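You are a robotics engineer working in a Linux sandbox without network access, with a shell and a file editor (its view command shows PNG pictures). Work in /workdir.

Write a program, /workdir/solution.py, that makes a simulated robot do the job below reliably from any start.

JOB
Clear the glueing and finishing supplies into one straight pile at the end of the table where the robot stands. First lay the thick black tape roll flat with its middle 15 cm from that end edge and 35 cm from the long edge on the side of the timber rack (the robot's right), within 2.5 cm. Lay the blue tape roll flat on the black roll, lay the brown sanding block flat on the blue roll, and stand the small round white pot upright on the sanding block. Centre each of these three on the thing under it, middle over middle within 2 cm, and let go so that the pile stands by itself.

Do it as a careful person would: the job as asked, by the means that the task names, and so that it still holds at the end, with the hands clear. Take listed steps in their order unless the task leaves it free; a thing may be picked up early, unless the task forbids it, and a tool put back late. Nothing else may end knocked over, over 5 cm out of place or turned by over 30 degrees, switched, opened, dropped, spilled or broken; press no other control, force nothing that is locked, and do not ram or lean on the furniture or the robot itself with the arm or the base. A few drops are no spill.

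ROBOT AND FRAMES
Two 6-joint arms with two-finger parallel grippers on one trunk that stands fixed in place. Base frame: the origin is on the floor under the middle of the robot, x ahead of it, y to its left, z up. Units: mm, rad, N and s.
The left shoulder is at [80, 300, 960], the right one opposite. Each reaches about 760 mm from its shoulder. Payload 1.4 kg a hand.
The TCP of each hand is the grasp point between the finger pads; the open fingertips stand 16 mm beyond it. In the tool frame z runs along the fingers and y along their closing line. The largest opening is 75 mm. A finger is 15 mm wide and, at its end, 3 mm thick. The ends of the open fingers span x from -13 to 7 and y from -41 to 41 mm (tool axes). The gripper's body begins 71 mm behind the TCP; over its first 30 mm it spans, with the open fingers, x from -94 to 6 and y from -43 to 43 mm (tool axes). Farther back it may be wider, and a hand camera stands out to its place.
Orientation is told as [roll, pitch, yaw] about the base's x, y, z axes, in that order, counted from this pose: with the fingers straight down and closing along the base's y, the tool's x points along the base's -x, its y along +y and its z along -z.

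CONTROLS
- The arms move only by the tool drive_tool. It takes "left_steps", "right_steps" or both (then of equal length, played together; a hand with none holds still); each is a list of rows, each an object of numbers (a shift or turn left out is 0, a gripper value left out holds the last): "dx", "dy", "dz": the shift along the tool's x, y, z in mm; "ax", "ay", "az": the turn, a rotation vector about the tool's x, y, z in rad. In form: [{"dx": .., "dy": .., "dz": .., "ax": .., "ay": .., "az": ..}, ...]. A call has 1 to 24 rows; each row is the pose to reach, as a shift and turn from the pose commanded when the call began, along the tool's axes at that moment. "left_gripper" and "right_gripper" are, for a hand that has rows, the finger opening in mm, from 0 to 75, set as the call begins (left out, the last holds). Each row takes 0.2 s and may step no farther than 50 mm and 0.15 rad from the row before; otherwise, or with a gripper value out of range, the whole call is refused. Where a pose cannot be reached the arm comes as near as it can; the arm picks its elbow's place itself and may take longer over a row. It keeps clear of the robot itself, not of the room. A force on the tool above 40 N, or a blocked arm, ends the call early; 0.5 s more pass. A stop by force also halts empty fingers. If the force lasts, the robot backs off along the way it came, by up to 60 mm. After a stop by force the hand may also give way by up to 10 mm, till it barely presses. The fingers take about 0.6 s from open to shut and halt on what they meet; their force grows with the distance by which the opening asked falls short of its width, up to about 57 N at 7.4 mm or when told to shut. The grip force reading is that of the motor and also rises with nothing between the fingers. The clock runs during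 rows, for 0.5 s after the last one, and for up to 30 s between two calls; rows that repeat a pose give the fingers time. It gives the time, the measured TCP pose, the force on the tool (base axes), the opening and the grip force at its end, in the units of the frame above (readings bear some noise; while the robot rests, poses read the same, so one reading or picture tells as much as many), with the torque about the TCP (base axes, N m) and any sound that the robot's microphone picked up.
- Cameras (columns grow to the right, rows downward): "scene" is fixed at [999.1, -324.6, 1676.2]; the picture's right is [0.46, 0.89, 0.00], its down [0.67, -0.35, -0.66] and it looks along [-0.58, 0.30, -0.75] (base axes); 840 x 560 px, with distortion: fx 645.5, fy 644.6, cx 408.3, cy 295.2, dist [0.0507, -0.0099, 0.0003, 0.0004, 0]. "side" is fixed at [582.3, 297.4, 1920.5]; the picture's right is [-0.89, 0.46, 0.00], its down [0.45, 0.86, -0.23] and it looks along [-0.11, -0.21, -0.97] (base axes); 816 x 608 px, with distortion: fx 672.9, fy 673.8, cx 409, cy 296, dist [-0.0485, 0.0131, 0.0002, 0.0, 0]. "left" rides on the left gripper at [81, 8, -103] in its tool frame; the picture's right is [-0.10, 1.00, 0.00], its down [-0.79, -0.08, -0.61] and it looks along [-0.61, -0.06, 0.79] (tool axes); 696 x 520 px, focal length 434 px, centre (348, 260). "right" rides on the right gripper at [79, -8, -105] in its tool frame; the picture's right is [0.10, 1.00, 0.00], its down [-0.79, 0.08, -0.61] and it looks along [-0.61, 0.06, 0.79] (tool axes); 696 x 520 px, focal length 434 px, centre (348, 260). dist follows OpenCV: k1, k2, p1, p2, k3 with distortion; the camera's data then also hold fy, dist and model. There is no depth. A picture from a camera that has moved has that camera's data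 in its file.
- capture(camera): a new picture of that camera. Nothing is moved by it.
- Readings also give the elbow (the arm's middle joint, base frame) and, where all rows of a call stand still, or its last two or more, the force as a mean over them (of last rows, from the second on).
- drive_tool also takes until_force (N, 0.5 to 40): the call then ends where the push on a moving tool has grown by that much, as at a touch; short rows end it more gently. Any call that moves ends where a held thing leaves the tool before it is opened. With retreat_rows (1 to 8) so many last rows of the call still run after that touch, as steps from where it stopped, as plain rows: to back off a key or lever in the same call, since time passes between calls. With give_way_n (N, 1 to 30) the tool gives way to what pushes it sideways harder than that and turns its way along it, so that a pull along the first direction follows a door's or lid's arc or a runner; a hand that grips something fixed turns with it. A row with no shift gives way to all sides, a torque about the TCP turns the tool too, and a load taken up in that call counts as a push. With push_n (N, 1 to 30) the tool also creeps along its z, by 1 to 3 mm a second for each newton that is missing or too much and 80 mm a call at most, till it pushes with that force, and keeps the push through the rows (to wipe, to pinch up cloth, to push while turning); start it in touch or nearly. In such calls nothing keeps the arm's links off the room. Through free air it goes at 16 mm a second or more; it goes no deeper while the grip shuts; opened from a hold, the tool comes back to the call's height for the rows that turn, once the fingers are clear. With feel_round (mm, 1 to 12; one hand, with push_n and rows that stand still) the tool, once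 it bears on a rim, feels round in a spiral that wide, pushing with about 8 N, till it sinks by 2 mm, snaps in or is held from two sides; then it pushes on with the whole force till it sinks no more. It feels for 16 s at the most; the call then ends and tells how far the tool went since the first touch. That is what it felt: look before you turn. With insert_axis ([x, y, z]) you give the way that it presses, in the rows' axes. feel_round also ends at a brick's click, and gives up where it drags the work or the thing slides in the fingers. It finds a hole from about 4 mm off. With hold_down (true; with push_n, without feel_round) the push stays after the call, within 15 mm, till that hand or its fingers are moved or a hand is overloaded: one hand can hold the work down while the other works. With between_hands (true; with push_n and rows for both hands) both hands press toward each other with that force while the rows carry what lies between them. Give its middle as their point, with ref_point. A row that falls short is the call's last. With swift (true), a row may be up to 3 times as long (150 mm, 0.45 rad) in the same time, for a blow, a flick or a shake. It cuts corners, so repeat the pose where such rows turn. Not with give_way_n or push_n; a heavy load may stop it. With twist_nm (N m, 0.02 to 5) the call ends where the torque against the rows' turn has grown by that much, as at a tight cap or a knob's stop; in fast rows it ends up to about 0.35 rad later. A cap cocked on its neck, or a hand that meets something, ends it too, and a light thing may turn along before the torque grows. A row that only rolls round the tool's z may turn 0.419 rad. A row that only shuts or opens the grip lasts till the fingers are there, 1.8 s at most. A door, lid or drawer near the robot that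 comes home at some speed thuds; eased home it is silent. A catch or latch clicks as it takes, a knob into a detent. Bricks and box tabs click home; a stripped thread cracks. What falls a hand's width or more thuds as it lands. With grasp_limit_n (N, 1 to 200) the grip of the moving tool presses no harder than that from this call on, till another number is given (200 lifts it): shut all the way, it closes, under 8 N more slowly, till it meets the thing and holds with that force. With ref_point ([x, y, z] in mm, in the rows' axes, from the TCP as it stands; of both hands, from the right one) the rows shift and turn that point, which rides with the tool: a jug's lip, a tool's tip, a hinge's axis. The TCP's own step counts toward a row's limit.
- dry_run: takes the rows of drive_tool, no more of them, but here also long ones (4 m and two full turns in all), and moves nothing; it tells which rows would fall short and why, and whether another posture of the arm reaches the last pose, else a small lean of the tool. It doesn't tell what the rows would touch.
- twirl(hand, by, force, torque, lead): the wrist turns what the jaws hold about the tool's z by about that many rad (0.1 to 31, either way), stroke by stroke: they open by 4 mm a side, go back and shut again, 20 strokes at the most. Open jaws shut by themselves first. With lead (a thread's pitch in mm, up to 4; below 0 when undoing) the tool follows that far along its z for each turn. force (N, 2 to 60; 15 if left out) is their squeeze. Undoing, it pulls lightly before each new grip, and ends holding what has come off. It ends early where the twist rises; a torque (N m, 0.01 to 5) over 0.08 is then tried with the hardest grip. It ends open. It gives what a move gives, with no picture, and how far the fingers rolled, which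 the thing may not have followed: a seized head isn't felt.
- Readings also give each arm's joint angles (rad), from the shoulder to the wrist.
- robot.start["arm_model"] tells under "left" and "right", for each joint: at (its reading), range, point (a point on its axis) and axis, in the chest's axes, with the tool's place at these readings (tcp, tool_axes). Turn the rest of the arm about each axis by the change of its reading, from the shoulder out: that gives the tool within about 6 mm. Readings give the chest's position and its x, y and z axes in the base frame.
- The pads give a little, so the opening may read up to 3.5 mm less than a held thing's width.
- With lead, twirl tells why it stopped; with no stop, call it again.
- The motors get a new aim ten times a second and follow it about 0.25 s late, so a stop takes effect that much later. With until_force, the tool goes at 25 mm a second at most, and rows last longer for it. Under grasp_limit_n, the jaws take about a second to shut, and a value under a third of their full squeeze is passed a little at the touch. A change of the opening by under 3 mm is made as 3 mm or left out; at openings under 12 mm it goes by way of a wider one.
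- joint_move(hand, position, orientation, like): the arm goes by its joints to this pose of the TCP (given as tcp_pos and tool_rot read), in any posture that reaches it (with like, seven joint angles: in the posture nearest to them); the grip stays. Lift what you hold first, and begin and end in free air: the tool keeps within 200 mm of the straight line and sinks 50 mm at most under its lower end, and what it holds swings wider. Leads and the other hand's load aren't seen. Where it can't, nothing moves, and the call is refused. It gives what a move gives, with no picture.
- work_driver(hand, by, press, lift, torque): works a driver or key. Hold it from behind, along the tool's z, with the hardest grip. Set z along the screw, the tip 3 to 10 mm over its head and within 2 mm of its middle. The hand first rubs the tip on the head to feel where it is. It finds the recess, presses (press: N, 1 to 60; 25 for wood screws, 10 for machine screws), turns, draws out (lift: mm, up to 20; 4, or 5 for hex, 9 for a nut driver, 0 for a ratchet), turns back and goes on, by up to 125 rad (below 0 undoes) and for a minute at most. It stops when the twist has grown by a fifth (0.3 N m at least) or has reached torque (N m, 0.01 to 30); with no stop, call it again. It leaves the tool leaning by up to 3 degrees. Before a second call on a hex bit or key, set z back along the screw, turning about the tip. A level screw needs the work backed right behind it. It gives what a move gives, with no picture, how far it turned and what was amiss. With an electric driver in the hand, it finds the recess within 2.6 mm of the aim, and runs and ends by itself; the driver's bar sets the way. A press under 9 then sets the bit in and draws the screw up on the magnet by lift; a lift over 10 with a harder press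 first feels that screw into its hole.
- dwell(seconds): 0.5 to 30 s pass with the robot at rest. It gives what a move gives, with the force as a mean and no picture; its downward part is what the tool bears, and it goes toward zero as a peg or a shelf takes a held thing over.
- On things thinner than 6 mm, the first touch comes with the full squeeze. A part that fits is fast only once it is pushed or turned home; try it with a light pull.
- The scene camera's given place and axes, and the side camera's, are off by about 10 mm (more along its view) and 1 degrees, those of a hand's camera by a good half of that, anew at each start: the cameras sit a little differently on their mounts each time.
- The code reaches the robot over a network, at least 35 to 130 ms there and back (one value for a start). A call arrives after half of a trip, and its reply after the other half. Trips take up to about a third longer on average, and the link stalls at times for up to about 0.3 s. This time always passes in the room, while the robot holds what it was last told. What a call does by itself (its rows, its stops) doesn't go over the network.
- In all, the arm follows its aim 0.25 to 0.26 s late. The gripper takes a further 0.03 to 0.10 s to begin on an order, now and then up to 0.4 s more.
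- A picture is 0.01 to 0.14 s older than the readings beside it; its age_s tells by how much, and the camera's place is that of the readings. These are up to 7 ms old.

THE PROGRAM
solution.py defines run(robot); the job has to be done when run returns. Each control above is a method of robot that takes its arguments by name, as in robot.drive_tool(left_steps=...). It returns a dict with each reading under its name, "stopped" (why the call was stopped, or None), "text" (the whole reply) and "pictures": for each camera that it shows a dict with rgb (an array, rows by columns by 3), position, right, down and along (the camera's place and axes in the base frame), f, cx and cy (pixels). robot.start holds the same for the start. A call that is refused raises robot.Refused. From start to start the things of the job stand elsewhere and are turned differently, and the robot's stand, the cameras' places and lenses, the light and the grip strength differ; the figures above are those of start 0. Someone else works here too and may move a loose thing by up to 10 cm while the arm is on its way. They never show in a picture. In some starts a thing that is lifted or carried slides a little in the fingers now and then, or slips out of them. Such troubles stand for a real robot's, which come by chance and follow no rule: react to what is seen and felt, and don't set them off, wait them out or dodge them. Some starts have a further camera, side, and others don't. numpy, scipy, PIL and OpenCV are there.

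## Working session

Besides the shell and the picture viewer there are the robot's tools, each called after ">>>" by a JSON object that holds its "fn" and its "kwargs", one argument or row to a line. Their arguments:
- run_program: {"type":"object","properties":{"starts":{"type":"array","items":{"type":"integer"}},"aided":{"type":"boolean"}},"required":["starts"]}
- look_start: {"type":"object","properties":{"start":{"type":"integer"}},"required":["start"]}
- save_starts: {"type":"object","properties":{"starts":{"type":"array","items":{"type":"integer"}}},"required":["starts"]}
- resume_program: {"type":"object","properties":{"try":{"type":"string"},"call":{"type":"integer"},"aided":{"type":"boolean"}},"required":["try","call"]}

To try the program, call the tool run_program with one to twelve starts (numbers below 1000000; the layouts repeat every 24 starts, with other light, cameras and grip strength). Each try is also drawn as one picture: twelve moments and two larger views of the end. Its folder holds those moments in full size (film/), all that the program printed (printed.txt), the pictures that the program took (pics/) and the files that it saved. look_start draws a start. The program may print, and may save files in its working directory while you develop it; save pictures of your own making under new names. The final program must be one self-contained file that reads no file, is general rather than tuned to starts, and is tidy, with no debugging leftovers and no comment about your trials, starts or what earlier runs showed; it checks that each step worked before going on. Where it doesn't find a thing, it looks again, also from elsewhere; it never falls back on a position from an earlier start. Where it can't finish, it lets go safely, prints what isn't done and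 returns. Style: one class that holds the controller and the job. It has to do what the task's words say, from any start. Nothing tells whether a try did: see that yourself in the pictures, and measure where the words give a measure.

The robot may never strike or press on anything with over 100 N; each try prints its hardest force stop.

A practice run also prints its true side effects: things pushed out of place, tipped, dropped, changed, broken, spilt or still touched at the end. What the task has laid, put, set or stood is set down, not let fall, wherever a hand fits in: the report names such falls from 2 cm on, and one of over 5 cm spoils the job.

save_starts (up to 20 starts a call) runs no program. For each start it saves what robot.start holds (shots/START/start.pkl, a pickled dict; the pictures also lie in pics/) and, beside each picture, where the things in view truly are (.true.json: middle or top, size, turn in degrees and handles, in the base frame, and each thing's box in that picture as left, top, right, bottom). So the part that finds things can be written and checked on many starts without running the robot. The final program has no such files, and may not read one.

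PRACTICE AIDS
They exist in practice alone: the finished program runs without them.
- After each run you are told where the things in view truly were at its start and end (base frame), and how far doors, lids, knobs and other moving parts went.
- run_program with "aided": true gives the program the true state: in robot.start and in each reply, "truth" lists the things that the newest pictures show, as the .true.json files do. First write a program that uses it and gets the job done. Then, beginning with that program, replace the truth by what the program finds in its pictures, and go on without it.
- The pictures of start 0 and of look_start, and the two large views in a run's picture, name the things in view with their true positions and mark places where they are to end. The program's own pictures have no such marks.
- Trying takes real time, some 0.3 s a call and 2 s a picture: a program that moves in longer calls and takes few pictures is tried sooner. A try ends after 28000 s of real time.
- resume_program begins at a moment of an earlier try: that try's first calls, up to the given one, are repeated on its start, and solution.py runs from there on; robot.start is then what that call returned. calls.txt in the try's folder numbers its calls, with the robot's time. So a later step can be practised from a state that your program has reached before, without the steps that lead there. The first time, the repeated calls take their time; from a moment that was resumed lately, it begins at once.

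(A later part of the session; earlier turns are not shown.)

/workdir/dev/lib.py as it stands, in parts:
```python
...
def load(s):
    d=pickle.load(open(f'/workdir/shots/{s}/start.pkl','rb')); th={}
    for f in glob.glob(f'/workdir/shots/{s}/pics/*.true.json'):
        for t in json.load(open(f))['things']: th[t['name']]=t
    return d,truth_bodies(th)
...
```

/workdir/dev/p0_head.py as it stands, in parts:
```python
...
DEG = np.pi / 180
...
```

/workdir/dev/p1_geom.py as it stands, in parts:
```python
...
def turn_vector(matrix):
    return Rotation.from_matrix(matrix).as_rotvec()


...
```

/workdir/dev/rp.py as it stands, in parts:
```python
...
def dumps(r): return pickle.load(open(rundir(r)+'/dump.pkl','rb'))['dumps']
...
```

>>> {"fn": "run_program", "kwargs": {
  "starts": [1,2,8,23],
  "aided": true
}}

```text
start 1: the program ran to its end; ended at 179 s after 181 calls; force stops 0; side effects: none; picture: runs/006_start1/film.png
truly, at the start (base frame, mm): duct tape middle [652.0, -57.0, 924.0], turned -150.0 degrees; near table end top [540.0, 90.0, 900.0], turned -90.0 degrees; masking tape middle [658.0, 150.0, 912.0], turned -90.0 degrees; sanding block middle [523.0, 225.0, 915.0], turned 0.0 degrees; glue pot middle [512.0, -229.0, 923.0], turned -7.0 degrees; number 5 battery pack middle [539.0, 346.0, 925.0], turned 80.0 degrees; cordless screwdriver middle [536.0, 329.0, 1039.0], turned 80.0 degrees; cordless screwdriver clutch ring middle [549.0, 400.0, 1098.0], turned to 270.0 degrees (shut 0.0, open 270.0); cordless screwdriver gear switch middle [538.0, 338.0, 1130.0], slid to 0.0 (shut 0.0, open 11.0); cordless screwdriver chuck middle [555.0, 437.0, 1098.0], turned to 0.0 degrees (shut 0.0, open 360.0)
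truly, at the end (base frame, mm): duct tape middle [553.0, -6.0, 924.0], turned -145.0 degrees; near table end top [540.0, 90.0, 900.0], turned -90.0 degrees; masking tape middle [553.0, -7.0, 960.0], turned -118.0 degrees; sanding block middle [557.0, -11.0, 988.0], turned -32.0 degrees; glue pot middle [558.0, -10.0, 1026.0], turned 18.0 degrees; cordless screwdriver middle [536.0, 329.0, 1039.0], turned 80.0 degrees; cordless screwdriver gear switch middle [538.0, 338.0, 1130.0], slid to 0.0 (shut 0.0, open 11.0); cordless screwdriver clutch ring middle [549.0, 400.0, 1098.0], turned to 270.0 degrees (shut 0.0, open 270.0); number 5 battery pack middle [539.0, 346.0, 925.0], turned 80.0 degrees; cordless screwdriver chuck middle [555.0, 437.0, 1098.0], turned to 0.0 degrees (shut 0.0, open 360.0)
truly, parts that move: cordless screwdriver clutch ring turns from 0 (shut) to 270 (open) degrees: 270 at the start, 270 to 270 on the way, 270 at the end; cordless screwdriver gear switch slides from 0 (shut) to 11 (open) mm: 0 at the start, 0 to 0 on the way, 0 at the end; cordless screwdriver chuck turns from 0 (shut) to 360 (open) degrees: 0 at the start, 0 to 0 on the way, 0 at the end; cordless screwdriver direction switch slides from -5 (shut) to 5 (open) mm: 5 at the start, 5 to 5 on the way, 5 at the end; cordless screwdriver trigger slides from 0 (shut) to 8 (open) mm: -0 at the start, -0 to -0 on the way, -0 at the end
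i 0.00/0.00 sc 0.93/0.40 si 0.76/0.36
     blue [552.9  -4.1 960.5] tilt 0.0 ERR[-0.1  2.9  0.5] truetilt 0 ri 1.00/0.01 sc 0.91/0.38 si 0.98/0.40
     block [558.   -8.8 988. ] tilt 0.0 ERR[ 1.   2.2 -0. ] truetilt 0 ri 1.00/0.12 sc 0.87/0.69 si 0.90/0.64
  #167 right n=4 d=18 {} -> [ 534.7   14.9 1047.4] F[-8.  -6.  -4.3] gap 5.0 53N t=165  
 obs37 #170 r lean[-0.5 -0.8 -0. ] shift[-0.1  5.7  2.8] cpu 1.0
     pot [ 558.    -7.7 1034.9] tilt 0.2 ERR[ 1.   2.3 -0.1] truetilt 0 inhand[ 14.1 -34.6  13.5] ri 0.82/0.75 sc 0.96/0.72 si 1.00/0.47
     black [553.4  -2.5 924. ] tilt 0.0 ERR[0.4 3.5 0. ] truetilt 0 ri 0.00/0.00 sc 0.96/0.39 si 0.77/0.30
     blue [553.2  -4.2 960.5] tilt 0.0 ERR[0.2 2.8 0.5] truetilt 0 ri 1.00/0.02 sc 0.91/0.38 si 0.97/0.34
     block [558.   -9.2 988. ] tilt 0.0 ERR[ 1.   1.8 -0. ] truetilt 0 ri 0.85/0.16 sc 0.84/0.72 si 0.83/0.45
  #171 right n=5 d=14 {'until_force': 12} -> [ 535.2   14.7 1037.7] F[-2.4 -1.4 -0.9] gap 5.0 53N t=168 stopped in row 5 (right hand): the force on the tool changed by as much as was asked; the  
 obs38 #174 r lean[-0.8 -0.6  0. ] shift[-0.5  5.8  3.3] cpu 1.1
     pot [ 558.4   -7.8 1025.7] tilt 0.3 ERR[ 0.4  2.2 -0.3] truetilt 0 inhand[ 14.  -34.8  13.9] ri 0.78/0.75 sc 0.98/0.69 si 1.00/0.47
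     black [553.4  -2.5 924. ] tilt 0.0 ERR[0.4 3.5 0. ] truetilt 0 ri 0.00/0.00 sc 0.96/0.39 si 0.79/0.29
     blue [553.2  -4.2 960.5] tilt 0.0 ERR[0.2 2.8 0.5] truetilt 0 ri 1.00/0.03 sc 0.91/0.38 si 0.97/0.33
     block [558.   -9.2 988. ] tilt 0.0 ERR[ 1.   1.8 -0. ] truetilt 0 ri 0.76/0.21 sc 0.86/0.70 si 0.89/0.44
PUT True
  #175 right n=6 d=0 {'right_gripper': 38.0} -> [ 535.5   13.8 1037.9] F[ 0.  -0.1 -0.3] gap 38.0 0N t=172  
  #176 right n=9 d=58 {} -> [ 520.5    2.  1083.7] F[-5.8 -3.1 -6. ] gap 38.0 0N t=174  
  #177 right n=15 d=336 {} -> [ 331.5 -276.2 1090.9] F[3.3 1.9 1.6] gap 38.0 0N t=178  
 obs39 #181 r lean[-1.1 -1.6  1.3] shift[-1.2  6.3  3.8] l lean[-4.4 -3.3  3.6] shift[-0.7 -1.4  6.2] cpu 1.8
     black [553.6  -2.5 924. ] tilt 0.0 ERR[0.6 3.5 0. ] truetilt 0 sc 0.93/0.40 si 0.72/0.37 ri 0.98/0.43 le 1.00/0.34
     blue [553.   -4.3 960.5] tilt 0.0 ERR[0.  2.7 0.5] truetilt 0 sc 0.93/0.38 si 0.91/0.47 ri 0.96/0.44 le 1.00/0.37
     block [557.9  -9.1 988. ] tilt 0.0 ERR[ 0.9  1.9 -0. ] truetilt 0 sc 0.86/0.72 si 0.90/0.64 ri 0.71/0.47 le 0.97/0.46
     pot [ 558.4   -7.7 1025.5] tilt 0.0 ERR[ 0.4  2.3 -0.5] truetilt 0 sc 1.00/1.00 si 0.99/1.00 ri 0.96/0.39 le 1.00/0.24
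The pile stands.

start 2: the program ran to its end; ended at 87 s after 126 calls; force stops 0; side effects: kept duct tape is still touched; kept duct tape doesn't lie flat; picture: runs/006_start2/film.png
truly, at the start (base frame, mm): duct tape middle [665.0, -170.0, 924.0], turned 101.0 degrees; near table end top [540.0, 90.0, 900.0], turned -90.0 degrees; masking tape middle [641.0, 190.0, 912.0], turned -152.0 degrees; sanding block middle [473.0, 222.0, 915.0], turned 0.0 degrees; glue pot middle [514.0, -198.0, 923.0], turned -94.0 degrees; number 5 battery pack middle [539.0, 346.0, 925.0], turned 80.0 degrees; cordless screwdriver middle [536.0, 329.0, 1039.0], turned 80.0 degrees; cordless screwdriver trigger middle [541.0, 355.0, 1046.0], slid to -0.0 (shut 0.0, open 8.0); cordless screwdriver direction switch middle [533.0, 339.0, 1065.0], slid to 5.0 (shut -5.0, open 5.0); cordless screwdriver clutch ring middle [549.0, 400.0, 1098.0], turned to 270.0 degrees (shut 0.0, open 270.0); cordless screwdriver gear switch middle [538.0, 338.0, 1130.0], slid to 0.0 (shut 0.0, open 11.0); cordless screwdriver chuck middle [555.0, 437.0, 1098.0], turned to 0.0 degrees (shut 0.0, open 360.0)
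truly, at the end (base frame, mm): duct tape middle [537.0, 1.0, 933.0], turned 127.0 degrees; near table end top [540.0, 90.0, 900.0], turned -90.0 degrees; masking tape middle [641.0, 190.0, 912.0], turned -152.0 degrees; sanding block middle [473.0, 222.0, 915.0], turned 0.0 degrees; glue pot middle [520.0, -204.0, 923.0], turned -101.0 degrees; cordless screwdriver direction switch middle [533.0, 339.0, 1065.0], slid to 5.0 (shut -5.0, open 5.0); cordless screwdriver middle [536.0, 329.0, 1039.0], turned 80.0 degrees; cordless screwdriver gear switch middle [538.0, 338.0, 1130.0], slid to 0.0 (shut 0.0, open 11.0); cordless screwdriver trigger middle [541.0, 355.0, 1046.0], slid to -0.0 (shut 0.0, open 8.0); cordless screwdriver clutch ring middle [549.0, 400.0, 1098.0], turned to 270.0 degrees (shut 0.0, open 270.0); number 5 battery pack middle [539.0, 346.0, 925.0], turned 80.0 degrees; cordless screwdriver chuck middle [555.0, 437.0, 1098.0], turned to 0.0 degrees (shut 0.0, open 360.0); 219 mm wooden cross block middle [1000.0, 85.0, 922.0], turned -20.0 degrees
truly, parts that move: cordless screwdriver trigger slides from 0 (shut) to 8 (open) mm: -0 at the start, -0 to -0 on the way, -0 at the end; cordless screwdriver direction switch slides from -5 (shut) to 5 (open) mm: 5 at the start, 5 to 5 on the way, 5 at the end; cordless screwdriver clutch ring turns from 0 (shut) to 270 (open) degrees: 270 at the start, 270 to 270 on the way, 270 at the end; cordless screwdriver gear switch slides from 0 (shut) to 11 (open) mm: 0 at the start, 0 to 0 on the way, 0 at the end; cordless screwdriver chuck turns from 0 (shut) to 360 (open) degrees: 0 at the start, 0 to 0 on the way, 0 at the end
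59
  #111 right n=4 d=9 {'until_force': 12} -> [574.5 -37.2 942.1] F[-0.6 -0.8  6.8] gap 23.8 55N t=79  
 obs26 #114 r lean[-3.   2.4  0.6] shift[  2.9 -10.4  -5.1] cpu 0.4
     black [556.   -8.8 928.1] tilt 0.0 ERR[ 2.  -1.8  0.1] truetilt 4 inhand[ 9.8 44.1  2.5] ri 0.95/0.54 sc 0.99/0.60 si 0.84/0.59
  #115 right n=4 d=9 {'until_force': 12} -> [574.3 -37.  941.6] F[-3.1 -2.3  5.7] gap 23.8 54N t=81  
 obs27 #118 r lean[-3.4  1.9  0.6] shift[  2.8 -11.8  -3.6] cpu 0.5
     black [555.9  -9.3 928.2] tilt 0.0 ERR[ 0.9 -2.3  0.2] truetilt 4 inhand[ 9.9 44.8  3.2] ri 0.91/0.55 sc 0.96/0.60 si 0.86/0.59
  #119 right n=4 d=9 {'until_force': 12} -> [574.3 -37.3 941.1] F[-2.5 -2.8  8.1] gap 23.8 55N t=84  
 obs28 #122 r lean[-4.2  1.9  1.1] shift[  1.4 -14.3  -0.2] cpu 0.5
     black [555.7 -11.3 930.4] tilt 0.0 ERR[ 0.7 -3.3  2.4] truetilt 5 inhand[ 9.6 45.1  5.2] ri 0.77/0.55 sc 0.77/0.59 si 0.80/0.59
solution.py:205: RuntimeWarning: invalid value encountered in arcsin
  angles = [-rises[0], rises[0] - rises[1], rises[1] - rises[2], np.arcsin(sideways), roll]
  #123 right n=18 d=57 {'until_force': 12} -> [575.1 -15.6 943.8] F[6.3 2.2 1.5] gap 23.8 55N t=87 stopped in row 9 (right hand): the force on the tool changed by as much as was asked; the  
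PUT False
 obs29 #126 r lean[-4.2  1.9  1.1] shift[  1.4 -14.3  -0.2] cpu 0.6
     black [533.4  -8.5 940.9] tilt 0.0 ERR[-3.6 -9.5  7.9] truetilt 9 inhand[10.5 50.2 -9.2] ri 0.00/0.39 sc 0.50/0.50 si 0.53/0.66
Traceback (most recent call last):
  File "solution.py", line 1264, in run
    job.work()
    ~~~~~~~~^^
  File "solution.py", line 1181, in work
    stage()
    ~~~~~^^
  File "solution.py", line 1168, in build
    self.carry_out(move)
    ~~~~~~~~~~~~~~^^^^^^
  File "solution.py", line 1143, in carry_out
    self.put_aside(hand)
    ~~~~~~~~~~~~~~^^^^^^
  File "solution.py", line 1119, in put_aside
    if not hand.load or self.put(hand, spot):
                        ~~~~~~~~^^^^^^^^^^^^
  File "solution.py", line 1258, in put
    r = super().put(*a, **k); print('PUT', r); return r
  File "solution.py", line 1110, in put
    self.head_for(hand, raised(aim, HOVER))
    ~~~~~~~~~~~~~^^^^^^^^^^^^^^^^^^^^^^^^^^
  File "solution.py", line 759, in head_for
    way = route(hand, self.pose(hand), goal, points, self.obstacles(*self.loads()))
  File "solution.py", line 661, in route
    way.append(following[way[-1]])
               ~~~~~~~~~^^^^^^^^^
IndexError: index -9999 is out of bounds for axis 0 with size 3458

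start 8: the program ran to its end; ended at 296 s after 336 calls; force stops 0; side effects: none; picture: runs/006_start8/film.png
truly, at the start (base frame, mm): duct tape middle [662.0, -123.0, 924.0], turned -18.0 degrees; near table end top [540.0, 40.0, 900.0], turned -90.0 degrees; masking tape middle [668.0, 96.0, 912.0], turned -169.0 degrees; sanding block middle [474.0, 126.0, 915.0], turned 0.0 degrees; glue pot middle [491.0, -283.0, 923.0], turned 28.0 degrees; number 5 battery pack middle [539.0, 296.0, 925.0], turned 80.0 degrees; cordless screwdriver trigger middle [541.0, 305.0, 1046.0], slid to -0.0 (shut 0.0, open 8.0); cordless screwdriver middle [536.0, 279.0, 1039.0], turned 80.0 degrees; cordless screwdriver direction switch middle [533.0, 289.0, 1065.0], slid to 5.0 (shut -5.0, open 5.0); cordless screwdriver clutch ring middle [549.0, 350.0, 1098.0], turned to 270.0 degrees (shut 0.0, open 270.0); cordless screwdriver gear switch middle [538.0, 288.0, 1130.0], slid to 0.0 (shut 0.0, open 11.0); cordless screwdriver chuck middle [555.0, 387.0, 1098.0], turned to 0.0 degrees (shut 0.0, open 360.0)
truly, at the end (base frame, mm): duct tape middle [555.0, -54.0, 924.0], turned -12.0 degrees; near table end top [540.0, 40.0, 900.0], turned -90.0 degrees; masking tape middle [556.0, -58.0, 960.0], turned 179.0 degrees; sanding block middle [561.0, -56.0, 988.0], turned 24.0 degrees; glue pot middle [563.0, -54.0, 1026.0], turned 31.0 degrees; cordless screwdriver direction switch middle [533.0, 289.0, 1065.0], slid to 5.0 (shut -5.0, open 5.0); cordless screwdriver middle [536.0, 279.0, 1039.0], turned 80.0 degrees; cordless screwdriver gear switch middle [538.0, 288.0, 1130.0], slid to 0.0 (shut 0.0, open 11.0); cordless screwdriver trigger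 middle [541.0, 305.0, 1046.0], slid to -0.0 (shut 0.0, open 8.0); cordless screwdriver clutch ring middle [549.0, 350.0, 1098.0], turned to 270.0 degrees (shut 0.0, open 270.0); cordless screwdriver chuck middle [555.0, 387.0, 1098.0], turned to 0.0 degrees (shut 0.0, open 360.0); number 5 battery pack middle [539.0, 296.0, 925.0], turned 80.0 degrees
truly, parts that move: cordless screwdriver trigger slides from 0 (shut) to 8 (open) mm: -0 at the start, -0 to -0 on the way, -0 at the end; cordless screwdriver direction switch slides from -5 (shut) to 5 (open) mm: 5 at the start, 5 to 5 on the way, 5 at the end; cordless screwdriver clutch ring turns from 0 (shut) to 270 (open) degrees: 270 at the start, 270 to 270 on the way, 270 at the end; cordless screwdriver gear switch slides from 0 (shut) to 11 (open) mm: 0 at the start, 0 to 0 on the way, 0 at the end; cordless screwdriver chuck turns from 0 (shut) to 360 (open) degrees: 0 at the start, 0 to 0 on the way, 0 at the end
ri 0.00/0.00 sc 0.98/0.41 si 0.93/0.39
     blue [561.2 -57.1 960.5] tilt 0.0 ERR[5.2 0.9 0.5] truetilt 0 ri 1.00/0.09 sc 0.83/0.56 si 0.98/0.42
     block [565.8 -55.6 988. ] tilt 0.0 ERR[ 4.8  0.4 -0. ] truetilt 0 ri 0.17/0.07 sc 0.88/0.62 si 0.88/0.61
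  #322 right n=2 d=6 {} -> [ 564.1  -91.6 1065.6] F[-1.   0.6  0.5] gap 3.8 51N t=283  
 obs73 #325 r lean[ 0.9  4.5 -2.3] shift[  5.2  -0.8 -13.5] cpu 1.2
     pot [ 565.6  -54.7 1033. ] tilt 0.2 ERR[ 4.6  0.3 -0. ] truetilt 0 inhand[14.9 35.  18.8] ri 0.91/0.84 sc 1.00/0.71 si 1.00/0.62
     black [559.4 -54.3 924. ] tilt 0.0 ERR[ 4.4 -0.3  0. ] truetilt 0 ri 0.00/0.00 sc 0.91/0.41 si 0.93/0.39
     blue [561.1 -57.1 960.5] tilt 0.0 ERR[5.1 0.9 0.5] truetilt 0 ri 1.00/0.09 sc 0.85/0.56 si 0.98/0.42
     block [565.8 -55.6 988. ] tilt 0.0 ERR[ 4.8  0.4 -0. ] truetilt 0 ri 0.43/0.09 sc 0.90/0.61 si 0.88/0.62
  #326 right n=4 d=11 {'until_force': 12} -> [ 566.4  -90.1 1061.6] F[-2.4 -1.2 -1. ] gap 3.8 51N t=286 stopped in row 4 (right hand): the force on the tool changed by as much as was asked; the  
 obs74 #329 r lean[ 1.2  4.7 -2.9] shift[  5.6  -1.5 -13.8] cpu 1.0
     pot [ 568.9  -53.8 1029.1] tilt 0.7 ERR[4.9 0.2 0.1] truetilt 1 inhand[14.9 34.9 18.6] ri 0.85/0.84 sc 0.98/0.70 si 1.00/0.62
     black [559.5 -54.3 924. ] tilt 0.0 ERR[ 4.5 -0.3  0. ] truetilt 0 ri 0.00/0.00 sc 0.91/0.41 si 0.93/0.39
     blue [561.1 -57.1 960.5] tilt 0.0 ERR[5.1 0.9 0.5] truetilt 0 ri 0.78/0.08 sc 0.82/0.56 si 0.98/0.42
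     block [565.7 -55.5 988. ] tilt 0.0 ERR[ 4.7  0.5 -0. ] truetilt 0 ri 0.00/0.07 sc 0.88/0.54 si 0.86/0.61
PUT True
  #330 right n=6 d=0 {'right_gripper': 38.0} -> [ 565.7  -91.1 1061.1] F[-4.2 -1.9 -1.1] gap 37.9 0N t=290  
  #331 right n=9 d=58 {} -> [ 545.4  -95.7 1108.9] F[-2.2 -1.4 -3.2] gap 37.9 0N t=292  
  #332 right n=12 d=281 {} -> [ 327.3 -265.4 1099.4] F[4.2 1.7 3.9] gap 37.9 0N t=295  
 obs75 #336 r lean[ 1.8  3.6 -3.1] shift[ 3.  -0.6 -6.9] l lean[2.5 1.9 0.9] shift[ 0.   0.8 -3.4] cpu 1.2
     black [559.8 -54.4 924. ] tilt 0.0 ERR[ 4.8 -0.4  0. ] truetilt 0 sc 0.96/0.41 si 0.91/0.39 ri 1.00/0.34 le 1.00/0.44
     blue [561.  -57.1 960.5] tilt 0.0 ERR[5.  0.9 0.5] truetilt 0 sc 0.83/0.56 si 0.96/0.47 ri 0.97/0.34 le 0.98/0.47
     block [565.5 -55.4 988. ] tilt 0.0 ERR[ 4.5  0.6 -0. ] truetilt 0 sc 0.96/0.56 si 0.92/0.61 ri 1.00/0.41 le 0.73/0.61
     pot [ 568.1  -54.  1025.5] tilt 0.0 ERR[ 5.1 -0.  -0.5] truetilt 0 sc 1.00/1.00 si 0.99/1.00 ri 1.00/0.08 le 0.72/0.80
The pile stands.

start 23: the program ran to its end; ended at 241 s after 243 calls; force stops 0; side effects: none; picture: runs/006_start23/film.png
truly, at the start (base frame, mm): duct tape middle [562.0, 4.0, 924.0], turned -152.0 degrees; near table end top [590.0, 190.0, 900.0], turned -90.0 degrees; masking tape middle [713.0, 267.0, 912.0], turned 74.0 degrees; sanding block middle [506.0, 222.0, 915.0], turned 0.0 degrees; glue pot middle [564.0, -182.0, 923.0], turned 112.0 degrees; number 5 battery pack middle [589.0, 446.0, 925.0], turned 80.0 degrees; cordless screwdriver middle [586.0, 429.0, 1039.0], turned 80.0 degrees; cordless screwdriver direction switch middle [583.0, 439.0, 1065.0], slid to 5.0 (shut -5.0, open 5.0); cordless screwdriver trigger middle [591.0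, 455.0, 1046.0], slid to -0.0 (shut 0.0, open 8.0); cordless screwdriver gear switch middle [588.0, 438.0, 1130.0], slid to 0.0 (shut 0.0, open 11.0); cordless screwdriver clutch ring middle [599.0, 500.0, 1098.0], turned to 270.0 degrees (shut 0.0, open 270.0); cordless screwdriver chuck middle [605.0, 537.0, 1098.0], turned to 0.0 degrees (shut 0.0, open 360.0)
truly, at the end (base frame, mm): duct tape middle [602.0, 91.0, 924.0], turned -138.0 degrees; near table end top [590.0, 190.0, 900.0], turned -90.0 degrees; masking tape middle [602.0, 90.0, 960.0], turned 56.0 degrees; sanding block middle [601.0, 88.0, 988.0], turned -24.0 degrees; glue pot middle [601.0, 89.0, 1026.0], turned 132.0 degrees; cordless screwdriver middle [586.0, 429.0, 1039.0], turned 80.0 degrees; cordless screwdriver direction switch middle [583.0, 439.0, 1065.0], slid to 5.0 (shut -5.0, open 5.0); cordless screwdriver gear switch middle [588.0, 438.0, 1130.0], slid to 0.0 (shut 0.0, open 11.0); cordless screwdriver trigger middle [591.0, 455.0, 1046.0], slid to -0.0 (shut 0.0, open 8.0); cordless screwdriver clutch ring middle [599.0, 500.0, 1098.0], turned to 270.0 degrees (shut 0.0, open 270.0); number 5 battery pack middle [589.0, 446.0, 925.0], turned 80.0 degrees; cordless screwdriver chuck middle [605.0, 537.0, 1098.0], turned to 0.0 degrees (shut 0.0, open 360.0)
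truly, parts that move: cordless screwdriver direction switch slides from -5 (shut) to 5 (open) mm: 5 at the start, 5 to 5 on the way, 5 at the end; cordless screwdriver trigger slides from 0 (shut) to 8 (open) mm: -0 at the start, -0 to -0 on the way, -0 at the end; cordless screwdriver gear switch slides from 0 (shut) to 11 (open) mm: 0 at the start, 0 to 0 on the way, 0 at the end; cordless screwdriver clutch ring turns from 0 (shut) to 270 (open) degrees: 270 at the start, 270 to 270 on the way, 270 at the end; cordless screwdriver chuck turns from 0 (shut) to 360 (open) degrees: 0 at the start, 0 to 0 on the way, 0 at the end
0.94/0.42 si 0.94/0.31
     blue [600.2  88.7 960.5] tilt 0.0 ERR[-1.8 -1.3  0.5] truetilt 0 le 0.00/0.05 sc 0.98/0.44 si 0.98/0.37
     block [599.2  85.9 988. ] tilt 0.0 ERR[-1.8 -2.1 -0. ] truetilt 0 le 0.95/0.26 sc 0.92/0.74 si 0.77/0.55
  #229 left n=5 d=24 {} -> [ 614.7  125.9 1046.1] F[ 6.3 -2.7  4.3] gap 5.3 51N t=226  
 obs51 #232 l lean[-2.4 -0.5  0.4] shift[-5.4 -4.3  4.3] cpu 1.1
     pot [ 597.9   87.7 1037.2] tilt 1.0 ERR[-1.1 -1.3  1.2] truetilt 1 inhand[ 13.3 -34.4   9.5] le 0.89/0.82 sc 1.00/0.49 si 1.00/0.55
     black [599.4  89.2 924. ] tilt 0.0 ERR[-2.6 -1.8  0. ] truetilt 0 le 0.00/0.00 sc 0.96/0.41 si 0.95/0.32
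     blue [600.2  88.6 960.5] tilt 0.0 ERR[-1.8 -1.4  0.5] truetilt 0 le 0.50/0.12 sc 0.98/0.44 si 0.95/0.38
     block [599.2  86.  988. ] tilt 0.0 ERR[-1.8 -2.  -0. ] truetilt 0 le 0.93/0.17 sc 0.93/0.70 si 0.82/0.49
  #233 left n=6 d=16 {'until_force': 12} -> [ 617.   124.7 1034.7] F[-1.5  0.7 -1.8] gap 5.3 52N t=230 stopped in row 6 (left hand): the force on the tool changed by as much as was asked; the c 
 obs52 #236 l lean[-2.3 -0.3  0.7] shift[-5.1 -4.3  5. ] cpu 1.5
     pot [ 600.6   86.4 1027.1] tilt 1.2 ERR[-1.4 -1.6  0.1] truetilt 1 inhand[ 13.  -34.5   9.1] le 0.91/0.81 sc 1.00/0.49 si 1.00/0.55
     black [599.4  89.3 924. ] tilt 0.0 ERR[-2.6 -1.7  0. ] truetilt 0 le 0.00/0.00 sc 0.98/0.41 si 0.95/0.32
     blue [600.2  88.6 960.5] tilt 0.0 ERR[-1.8 -1.4  0.5] truetilt 0 le 0.56/0.14 sc 0.98/0.44 si 0.93/0.38
     block [599.4  86.3 988. ] tilt 0.0 ERR[-1.6 -1.7 -0. ] truetilt 0 le 0.22/0.11 sc 0.91/0.66 si 0.91/0.41
PUT True
  #237 left n=6 d=0 {'left_gripper': 38.0} -> [ 615.5  125.1 1036.9] F[-5.2  1.2 -3.1] gap 38.4 0N t=234  
  #238 left n=9 d=58 {} -> [ 598.2  130.7 1078.9] F[ 6.8 -1.8  2.3] gap 38.4 0N t=236  
  #239 left n=13 d=302 {} -> [ 333.   274.6 1091. ] F[ 2.8 -1.4  3.8] gap 38.4 0N t=240  
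 obs53 #243 r lean[ 0.8 -1.5 -0. ] shift[-6.9  2.6  7.6] l lean[-2.5 -1.7  1.8] shift[-5.1 -2.6  5.4] cpu 1.3
     black [599.7  89.3 924. ] tilt 0.0 ERR[-2.3 -1.7  0. ] truetilt 0 sc 0.96/0.42 si 0.90/0.35 ri 0.88/0.44 le 1.00/0.44
     blue [600.3  88.7 960.5] tilt 0.0 ERR[-1.7 -1.3  0.5] truetilt 0 sc 0.98/0.44 si 0.91/0.47 ri 1.00/0.44 le 0.98/0.38
     block [599.2  85.8 988. ] tilt 0.0 ERR[-1.8 -2.2 -0. ] truetilt 0 sc 0.91/0.71 si 0.89/0.57 ri 0.77/0.55 le 1.00/0.23
     pot [ 599.4   87.9 1025.5] tilt 0.0 ERR[-1.6 -1.1 -0.5] truetilt 0 sc 1.00/1.00 si 1.00/1.00 ri 0.98/0.62 le 0.00/0.00
The pile stands.
```

```bash
cd /workdir && sed -n '/^PICK/,$p' runs/006_start2/printed.txt | cut -c1-200 | head -90
```

```text
PICK True
 obs5 #28 r lean[0.1 1.2 0.4] shift[-0.6 -5.  -5.5] cpu 0.5
     black [ 649.9 -179.5  938.8] tilt 3.4 ERR[ 1.9 -1.5 -0.2] truetilt 2 inhand[11.1 45.1  2.8] ri 0.89/0.55 sc 0.94/0.59 si 0.83/0.66
  #29 right n=23 d=175 {} -> [576.3 -72.3 974.4] F[ 7.5  2.6 -0.3] gap 23.8 56N t=35  
 obs6 #32 r lean[-1.2  1.8  0.6] shift[ 0.  -8.5 -7.7] cpu 0.5
     black [553.5 -43.4 955. ] tilt 3.5 ERR[ 1.5 -1.4  0. ] truetilt 1 inhand[10.9 43.9  3.1] ri 1.00/0.54 sc 1.00/0.59 si 0.90/0.58
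  #33 right n=5 d=33 {} -> [564.7 -44.1 963.6] F[ 0.2  0.6 -1.9] gap 23.8 55N t=37  
 obs7 #36 r lean[-2.1  1.4  0.6] shift[ 0.6 -9.5 -6.9] cpu 0.5
     black [543.4 -13.9 945.5] tilt 0.8 ERR[ 1.4 -1.9 -0.5] truetilt 2 inhand[11.4 45.2  3.4] ri 0.86/0.55 sc 0.97/0.61 si 0.79/0.60
  #37 right n=4 d=17 {} -> [570.  -40.4 955. ] F[-4.5 -3.4 -2.2] gap 23.8 55N t=39  
 obs8 #40 r lean[-2.5  2.4  0.5] shift[-0.2 -7.3 -7.6] cpu 0.4
     black [548.1  -9.2 938.1] tilt 0.4 ERR[ 2.1 -1.2  0.1] truetilt 3 inhand[10.4 43.9  2.6] ri 0.93/0.54 sc 0.99/0.60 si 0.79/0.61
  #41 right n=3 d=7 {} -> [572.3 -39.7 949.8] F[-9.5 -4.8 -3.1] gap 23.8 55N t=41  
 obs9 #44 r lean[-2.7  2.6  0.5] shift[-0.  -7.2 -7.5] cpu 0.4
     black [550.1  -7.9 933. ] tilt 0.1 ERR[ 2.1 -1.9  0. ] truetilt 3 inhand[10.5 44.5  2.4] ri 0.88/0.54 sc 0.99/0.59 si 0.82/0.59
  #45 right n=5 d=13 {'until_force': 12} -> [578.3 -39.1 944.3] F[-1.6  0.5  1. ] gap 23.8 55N t=43  
 obs10 #48 r lean[-2.3  3.   0.3] shift[ 0.5 -6.8 -7.8] cpu 0.5
     black [556.9  -7.  927.7] tilt 0.8 ERR[ 1.9 -1.  -0.3] truetilt 4 inhand[10.6 44.2  2.2] ri 0.95/0.54 sc 0.99/0.60 si 0.83/0.59
  #49 right n=4 d=23 {} -> [572.7 -42.1 946. ] F[ 1.9  0.7 -4.5] gap 23.8 55N t=45  
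  #50 right n=3 d=8 {} -> [572.7 -41.9 957.8] F[ 9.7  5.8 -2.9] gap 23.8 55N t=47  
 obs11 #53 r lean[-2.9  3.1  0.5] shift[-0.1 -7.3 -9.2] cpu 0.4
     black [550.7 -10.7 939.8] tilt 0.6 ERR[ 1.7 -1.7 -0.2] truetilt 4 inhand[10.2 43.9  2.3] ri 0.98/0.54 sc 0.97/0.60 si 0.78/0.59
  #54 right n=3 d=8 {} -> [573.3 -41.9 957.7] F[-4.  -1.3 -2.7] gap 23.8 55N t=48  
 obs12 #57 r lean[-3.1  3.4  0.4] shift[ 0.  -6.6 -9.1] cpu 0.5
     black [551.7 -10.2 940.4] tilt 1.3 ERR[ 1.7 -1.2 -0.6] truetilt 4 inhand[ 9.7 43.7  1.8] ri 0.95/0.54 sc 1.00/0.60 si 0.78/0.59
  #58 right n=3 d=8 {} -> [574.4 -40.9 952.3] F[-5.8 -3.6 -4.3] gap 23.8 55N t=50  
 obs13 #61 r lean[-3.1  3.5  0.4] shift[ 0.2 -7.1 -9. ] cpu 0.4
     black [552.4  -9.5 935.2] tilt 0.7 ERR[ 1.4 -1.5 -0.8] truetilt 3 inhand[ 9.7 44.1  1.6] ri 0.84/0.54 sc 1.00/0.59 si 0.82/0.57
  #62 right n=5 d=15 {'until_force': 12} -> [577.3 -40.3 944.2] F[-1.9  0.1 -0.5] gap 23.8 55N t=53  
 obs14 #65 r lean[-2.9  3.4  0.4] shift[ 0.4 -7.  -8.8] cpu 0.5
     black [555.4  -9.1 926.8] tilt 0.6 ERR[ 1.4 -1.1 -0.2] truetilt 3 inhand[ 9.9 43.9  1.7] ri 0.93/0.53 sc 1.00/0.58 si 0.85/0.57
  #66 right n=3 d=8 {'until_force': 12} -> [579.  -37.6 945.1] F[-0.3 -1.2  0.6] gap 23.8 55N t=55  
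 obs15 #69 r lean[-3.1  3.2  0.5] shift[ 1.2 -8.4 -8.4] cpu 0.4
     black [558.1  -7.8 927.8] tilt 1.8 ERR[ 2.1 -1.8 -0.2] truetilt 4 inhand[ 9.8 43.9  2. ] ri 0.98/0.54 sc 0.99/0.58 si 0.85/0.58
  #70 right n=4 d=23 {} -> [571.4 -41.8 944. ] F[ 4.8  2.3 -3.6] gap 23.8 55N t=57  
  #71 right n=3 d=12 {} -> [570.5 -41.8 954.5] F[ 6.   3.1 -2.4] gap 23.8 55N t=58  
 obs16 #74 r lean[-3.3  3.3  0.6] shift[ 1.3 -8.5 -9.4] cpu 0.5
     black [549.4 -12.1 936.1] tilt 0.7 ERR[ 1.4 -1.1  0.1] truetilt 3 inhand[ 9.9 44.1  1.9] ri 0.86/0.54 sc 1.00/0.60 si 0.78/0.58
  #75 right n=6 d=17 {'until_force': 12} -> [572.9 -40.6 952.3] F[-1.1 -1.1 -1.6] gap 23.8 55N t=60  
 obs17 #78 r lean[-3.2  3.5  0.5] shift[ 1.6 -8.9 -9.3] cpu 0.5
     black [552.3 -11.1 934.5] tilt 1.2 ERR[ 1.3 -1.1 -0.5] truetilt 4 inhand[ 9.8 44.   1.7] ri 0.81/0.53 sc 0.99/0.60 si 0.80/0.57
  #79 right n=5 d=15 {'until_force': 12} -> [575.5 -38.4 944.6] F[ 0.1 -0.5  1.4] gap 23.8 55N t=63  
 obs18 #82 r lean[-3.1  3.4  0.6] shift[ 1.9 -9.2 -8.4] cpu 0.4
     black [555.3  -9.1 927.7] tilt 1.4 ERR[ 1.3 -1.1 -0.3] truetilt 4 inhand[ 9.8 44.   1.8] ri 0.95/0.53 sc 0.99/0.60 si 0.82/0.58
  #83 right n=4 d=8 {'until_force': 12} -> [575.6 -38.  944.3] F[-3.1 -2.3  1.6] gap 23.8 54N t=65  
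 obs19 #86 r lean[-3.   3.3  0.6] shift[ 2.  -9.3 -8.1] cpu 0.4
     black [555.6  -8.8 927.7] tilt 1.5 ERR[ 1.6 -1.8 -0.3] truetilt 4 inhand[ 9.8 44.   1.9] ri 1.00/0.54 sc 1.00/0.59 si 0.82/0.58
  #87 right n=4 d=8 {'until_force': 12} -> [575.5 -38.  944.1] F[-4.9 -2.4  1.5] gap 23.8 55N t=67  
 obs20 #90 r lean[-2.7  3.1  0.5] shift[ 2.2 -9.3 -7.9] cpu 0.4
     black [555.7  -8.7 927.7] tilt 1.6 ERR[ 1.7 -1.7 -0.3] truetilt 4 inhand[ 9.9 44.1  1.9] ri 0.95/0.54 sc 0.99/0.59 si 0.85/0.59
  #91 right n=4 d=8 {'until_force': 12} -> [575.6 -37.8 943.6] F[-2.2 -2.1  1.9] gap 23.8 55N t=69  
 obs21 #94 r lean[-2.9  3.   0.6] shift[ 2.2 -9.3 -7.3] cpu 0.6
     black [555.9  -8.7 927.6] tilt 1.2 ERR[ 1.9 -1.7 -0.4] truetilt 4 inhand[10. 44.  2.] ri 0.93/0.54 sc 1.00/0.59 si 0.82/0.59
  #95 right n=4 d=9 {'until_force': 12} -> [575.2 -37.4 943.3] F[-1.  -1.8  4. ] gap 23.8 55N t=71  
 obs22 #98 r lean[-3.   2.9  0.6] shift[ 2.6 -9.8 -6.8] cpu 0.4
     black [555.9  -8.7 927.5] tilt 0.9 ERR[ 1.9 -1.7 -0.5] truetilt 4 inhand[10.  44.1  2.2] ri 1.00/0.54 sc 0.99/0.60 si 0.84/0.59
  #99 right n=4 d=9 {'until_force': 12} -> [575.1 -37.4 942.8] F[-1.5 -0.9  5.8] gap 23.8 55N t=73  
 obs23 #102 r lean[-2.7  2.7  0.5] shift[  2.9 -10.   -6.6] cpu 0.4
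     black [556.1  -8.6 927.4] tilt 0.5 ERR[ 2.1 -1.6 -0.6] truetilt 4 inhand[10.1 44.2  2.1] ri 0.91/0.54 sc 0.99/0.60 si 0.84/0.58
  #103 right n=4 d=8 {'until_force': 12} -> [575.2 -37.2 942.6] F[-0.2 -0.4  7. ] gap 23.8 55N t=75  
 obs24 #106 r lean[-2.8  2.8  0.7] shift[  2.8 -10.   -6.3] cpu 0.4
     black [556.2  -8.6 927.5] tilt 0.0 ERR[ 1.2 -1.6 -0.5] truetilt 4 inhand[ 9.9 44.   2.1] ri 0.93/0.54 sc 1.00/0.59 si 0.84/0.59
  #107 right n=4 d=9 {'until_force': 12} -> [574.9 -37.2 942.3] F[-2.5 -1.9  7.6] gap 23.8 55N t=77  
 obs25 #110 r lean[-2.8  2.6  0.6] shift[  3.  -10.2  -5.6] cpu 0.4
     black [556.1  -8.6 927.9] tilt 0.0 ERR[ 2.1 -1.6 -0.1] truetilt 4 inhand[10.  44.2  2.2] ri 0.93/0.54 sc 0.99/0.59 si 0.84/0.59
  #111 right n=4 d=9 {'until_force': 12} -> [574.5 -37.2 942.1] F[-0.6 -0.8  6.8] gap 23.8 55N t=79  
 obs26 #114 r lean[-3.   2.4  0.6] shift[  2.9 -10.4  -5.1] cpu 0.4
     black [556.   -8.8 928.1] tilt 0.0 ERR[ 2.  -1.8  0.1] truetilt 4 inhand[ 9.8 44.1  2.5] ri 0.95/0.54 sc 0.99/0.60 si 0.84/0.59
  #115 right n=4 d=9 {'until_force': 12} -> [574.3 -37.  941.6] F[-3.1 -2.3  5.7] gap 23.8 54N t=81  
 obs27 #118 r lean[-3.4  1.9  0.6] shift[  2.8 -11.8  -3.6] cpu 0.5
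     black [555.9  -9.3 928.2] tilt 0.0 ERR[ 0.9 -2.3  0.2] truetilt 4 inhand[ 9.9 44.8  3.2] ri 0.91/0.55 sc 0.96/0.60 si 0.86/0.59
  #119 right n=4 d=9 {'until_force': 12} -> [574.3 -37.3 941.1] F[-2.5 -2.8  8.1] gap 23.8 55N t=84  
 obs28 #122 r lean[-4.2  1.9  1.1] shift[  1.4 -14.3  -0.2] cpu 0.5
     black [555.7 -11.3 930.4] tilt 0.0 ERR[ 0.7 -3.3  2.4] truetilt 5 inhand[ 9.6 45.1  5.2] ri 0.77/0.55 sc 0.77/0.59 si 0.80/0.59
solution.py:205: RuntimeWarning: invalid value encountered in arcsin
  angles = [-rises[0], rises[0] - rises[1], rises[1] - rises[2], np.arcsin(sideways), roll]
  #123 right n=18 d=57 {'until_force': 12} -> [575.1 -15.6 943.8] F[6.3 2.2 1.5] gap 23.8 55N t=87 stopped in row 9 (right hand): the force on the tool changed by as much as was asked; the  
PUT False
 obs29 #126 r lean[-4.2  1.9  1.1] shift[  1.4 -14.3  -0.2] cpu 0.6
     black [533.4  -8.5 940.9] tilt 0.0 ERR[-3.6 -9.5  7.9] truetilt 9 inhand[10.5 50.2 -9.2] ri 0.00/0.39 sc 0.50/0.50 si 0.53/0.66
Traceback (most recent call last):
  File "solution.py", line 1264, in run
    job.work()
    ~~~~~~~~^^
  File "solution.py", line 1181, in work
    stage()
    ~~~~~^^
  File "solution.py", line 1168, in build
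    self.carry_out(move)
    ~~~~~~~~~~~~~~^^^^^^
```

View /workdir/runs/006_start2/film.png

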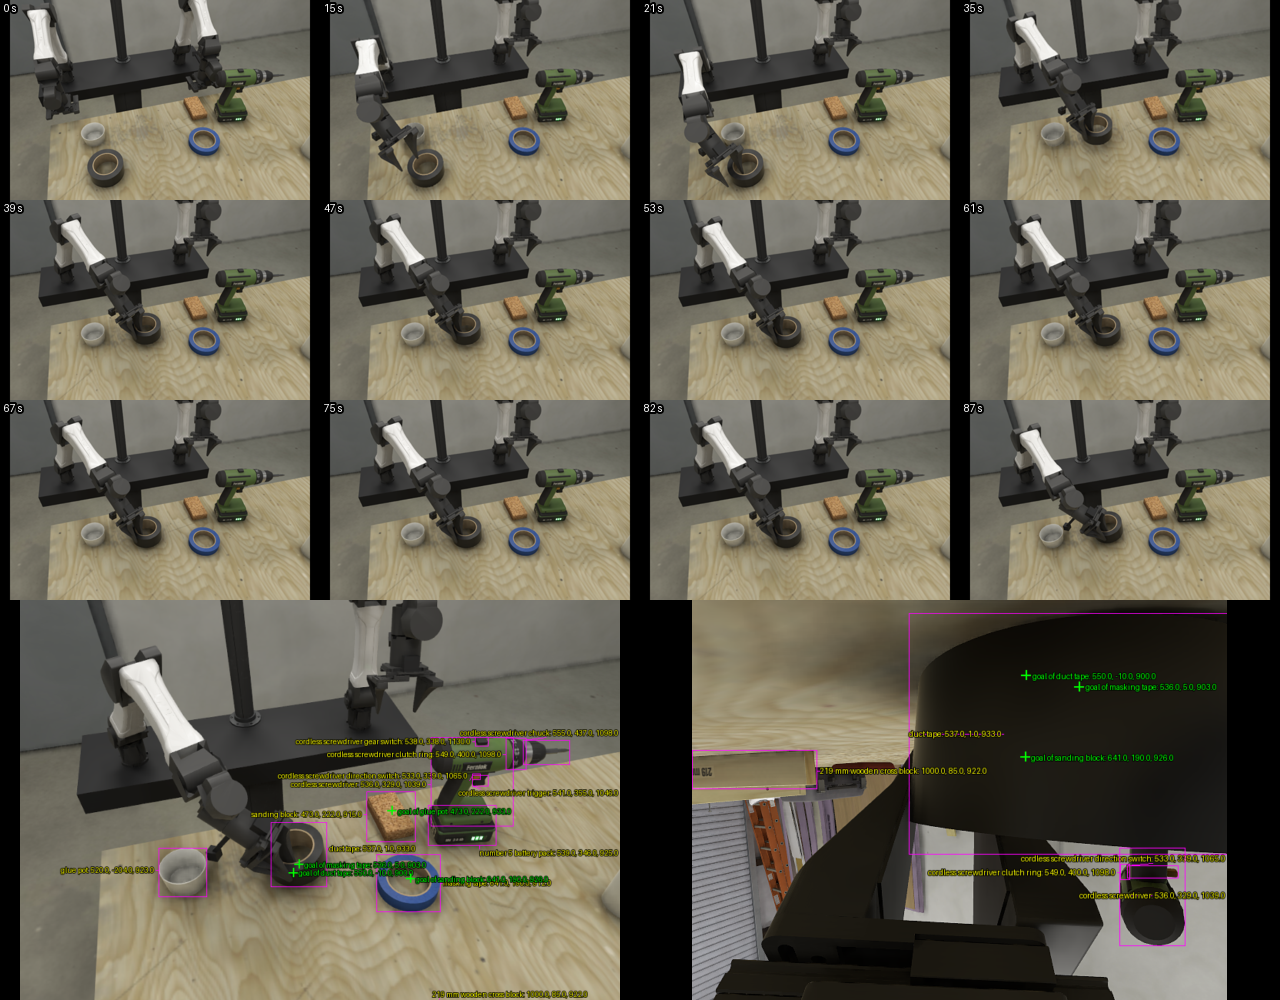

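```bash
cd /workdir/dev && python3 rp.py 6:2 8 12 && python3 -c "
from rp import *
D=dumps('6:2'); print(D[8]['truth']['duct tape'])
for k in range(5,16):
    h=D[k]['state']['hands']['right']; print(k,turn_vector(D[5]['state']['hands']['right'].load.axes.T@h.load.axes)/DEG, D[k]['truth']['duct tape']['foot_top_z'])
"
```

```text
obs 8 r lean[-2.5  2.4  0.5] shift[-0.2 -7.3 -7.6]
    black [548.1  -9.2 938.1] tilt [-0.4 -0.1] ERR[ 2.1 -1.2  0.1] true tilt 3 ri 0.93/0.54 sc 0.99/0.60 si 0.79/0.61
obs 12 r lean[-3.1  3.4  0.4] shift[ 0.  -6.6 -9.1]
    black [551.7 -10.2 940.4] tilt [-0.9 -0.9] ERR[ 1.7 -1.2 -0.6] true tilt 4 ri 0.95/0.54 sc 1.00/0.60 si 0.78/0.59
{'name': 'duct tape', 'centre': [546.0, -8.0, 938.0], 'size': [115.0, 115.0, 48.0], 'yaw': 100.0, 'tilt': 3, 'foot_top_z': [910.0, 967.0]}
5 [0. 0. 0.] [914.0, 965.0]
6 [-1.4  1.4  0.1] [930.0, 980.0]
7 [-1.9  1.  -0.1] [918.0, 973.0]
8 [-1.7  1.9 -0.1] [910.0, 967.0]
9 [-1.2  0.7 -0. ] [905.0, 961.0]
10 [-0.8  0.8 -0. ] [898.0, 957.0]
11 [-1.2  0.4  0.2] [911.0, 969.0]
12 [-0.8  0.4  0. ] [911.0, 970.0]
13 [-0.2 -0.   0.1] [907.0, 964.0]
14 [ 0.1 -0.1  0.2] [899.0, 956.0]
15 [-0.2  0.   0.1] [898.0, 958.0]
```

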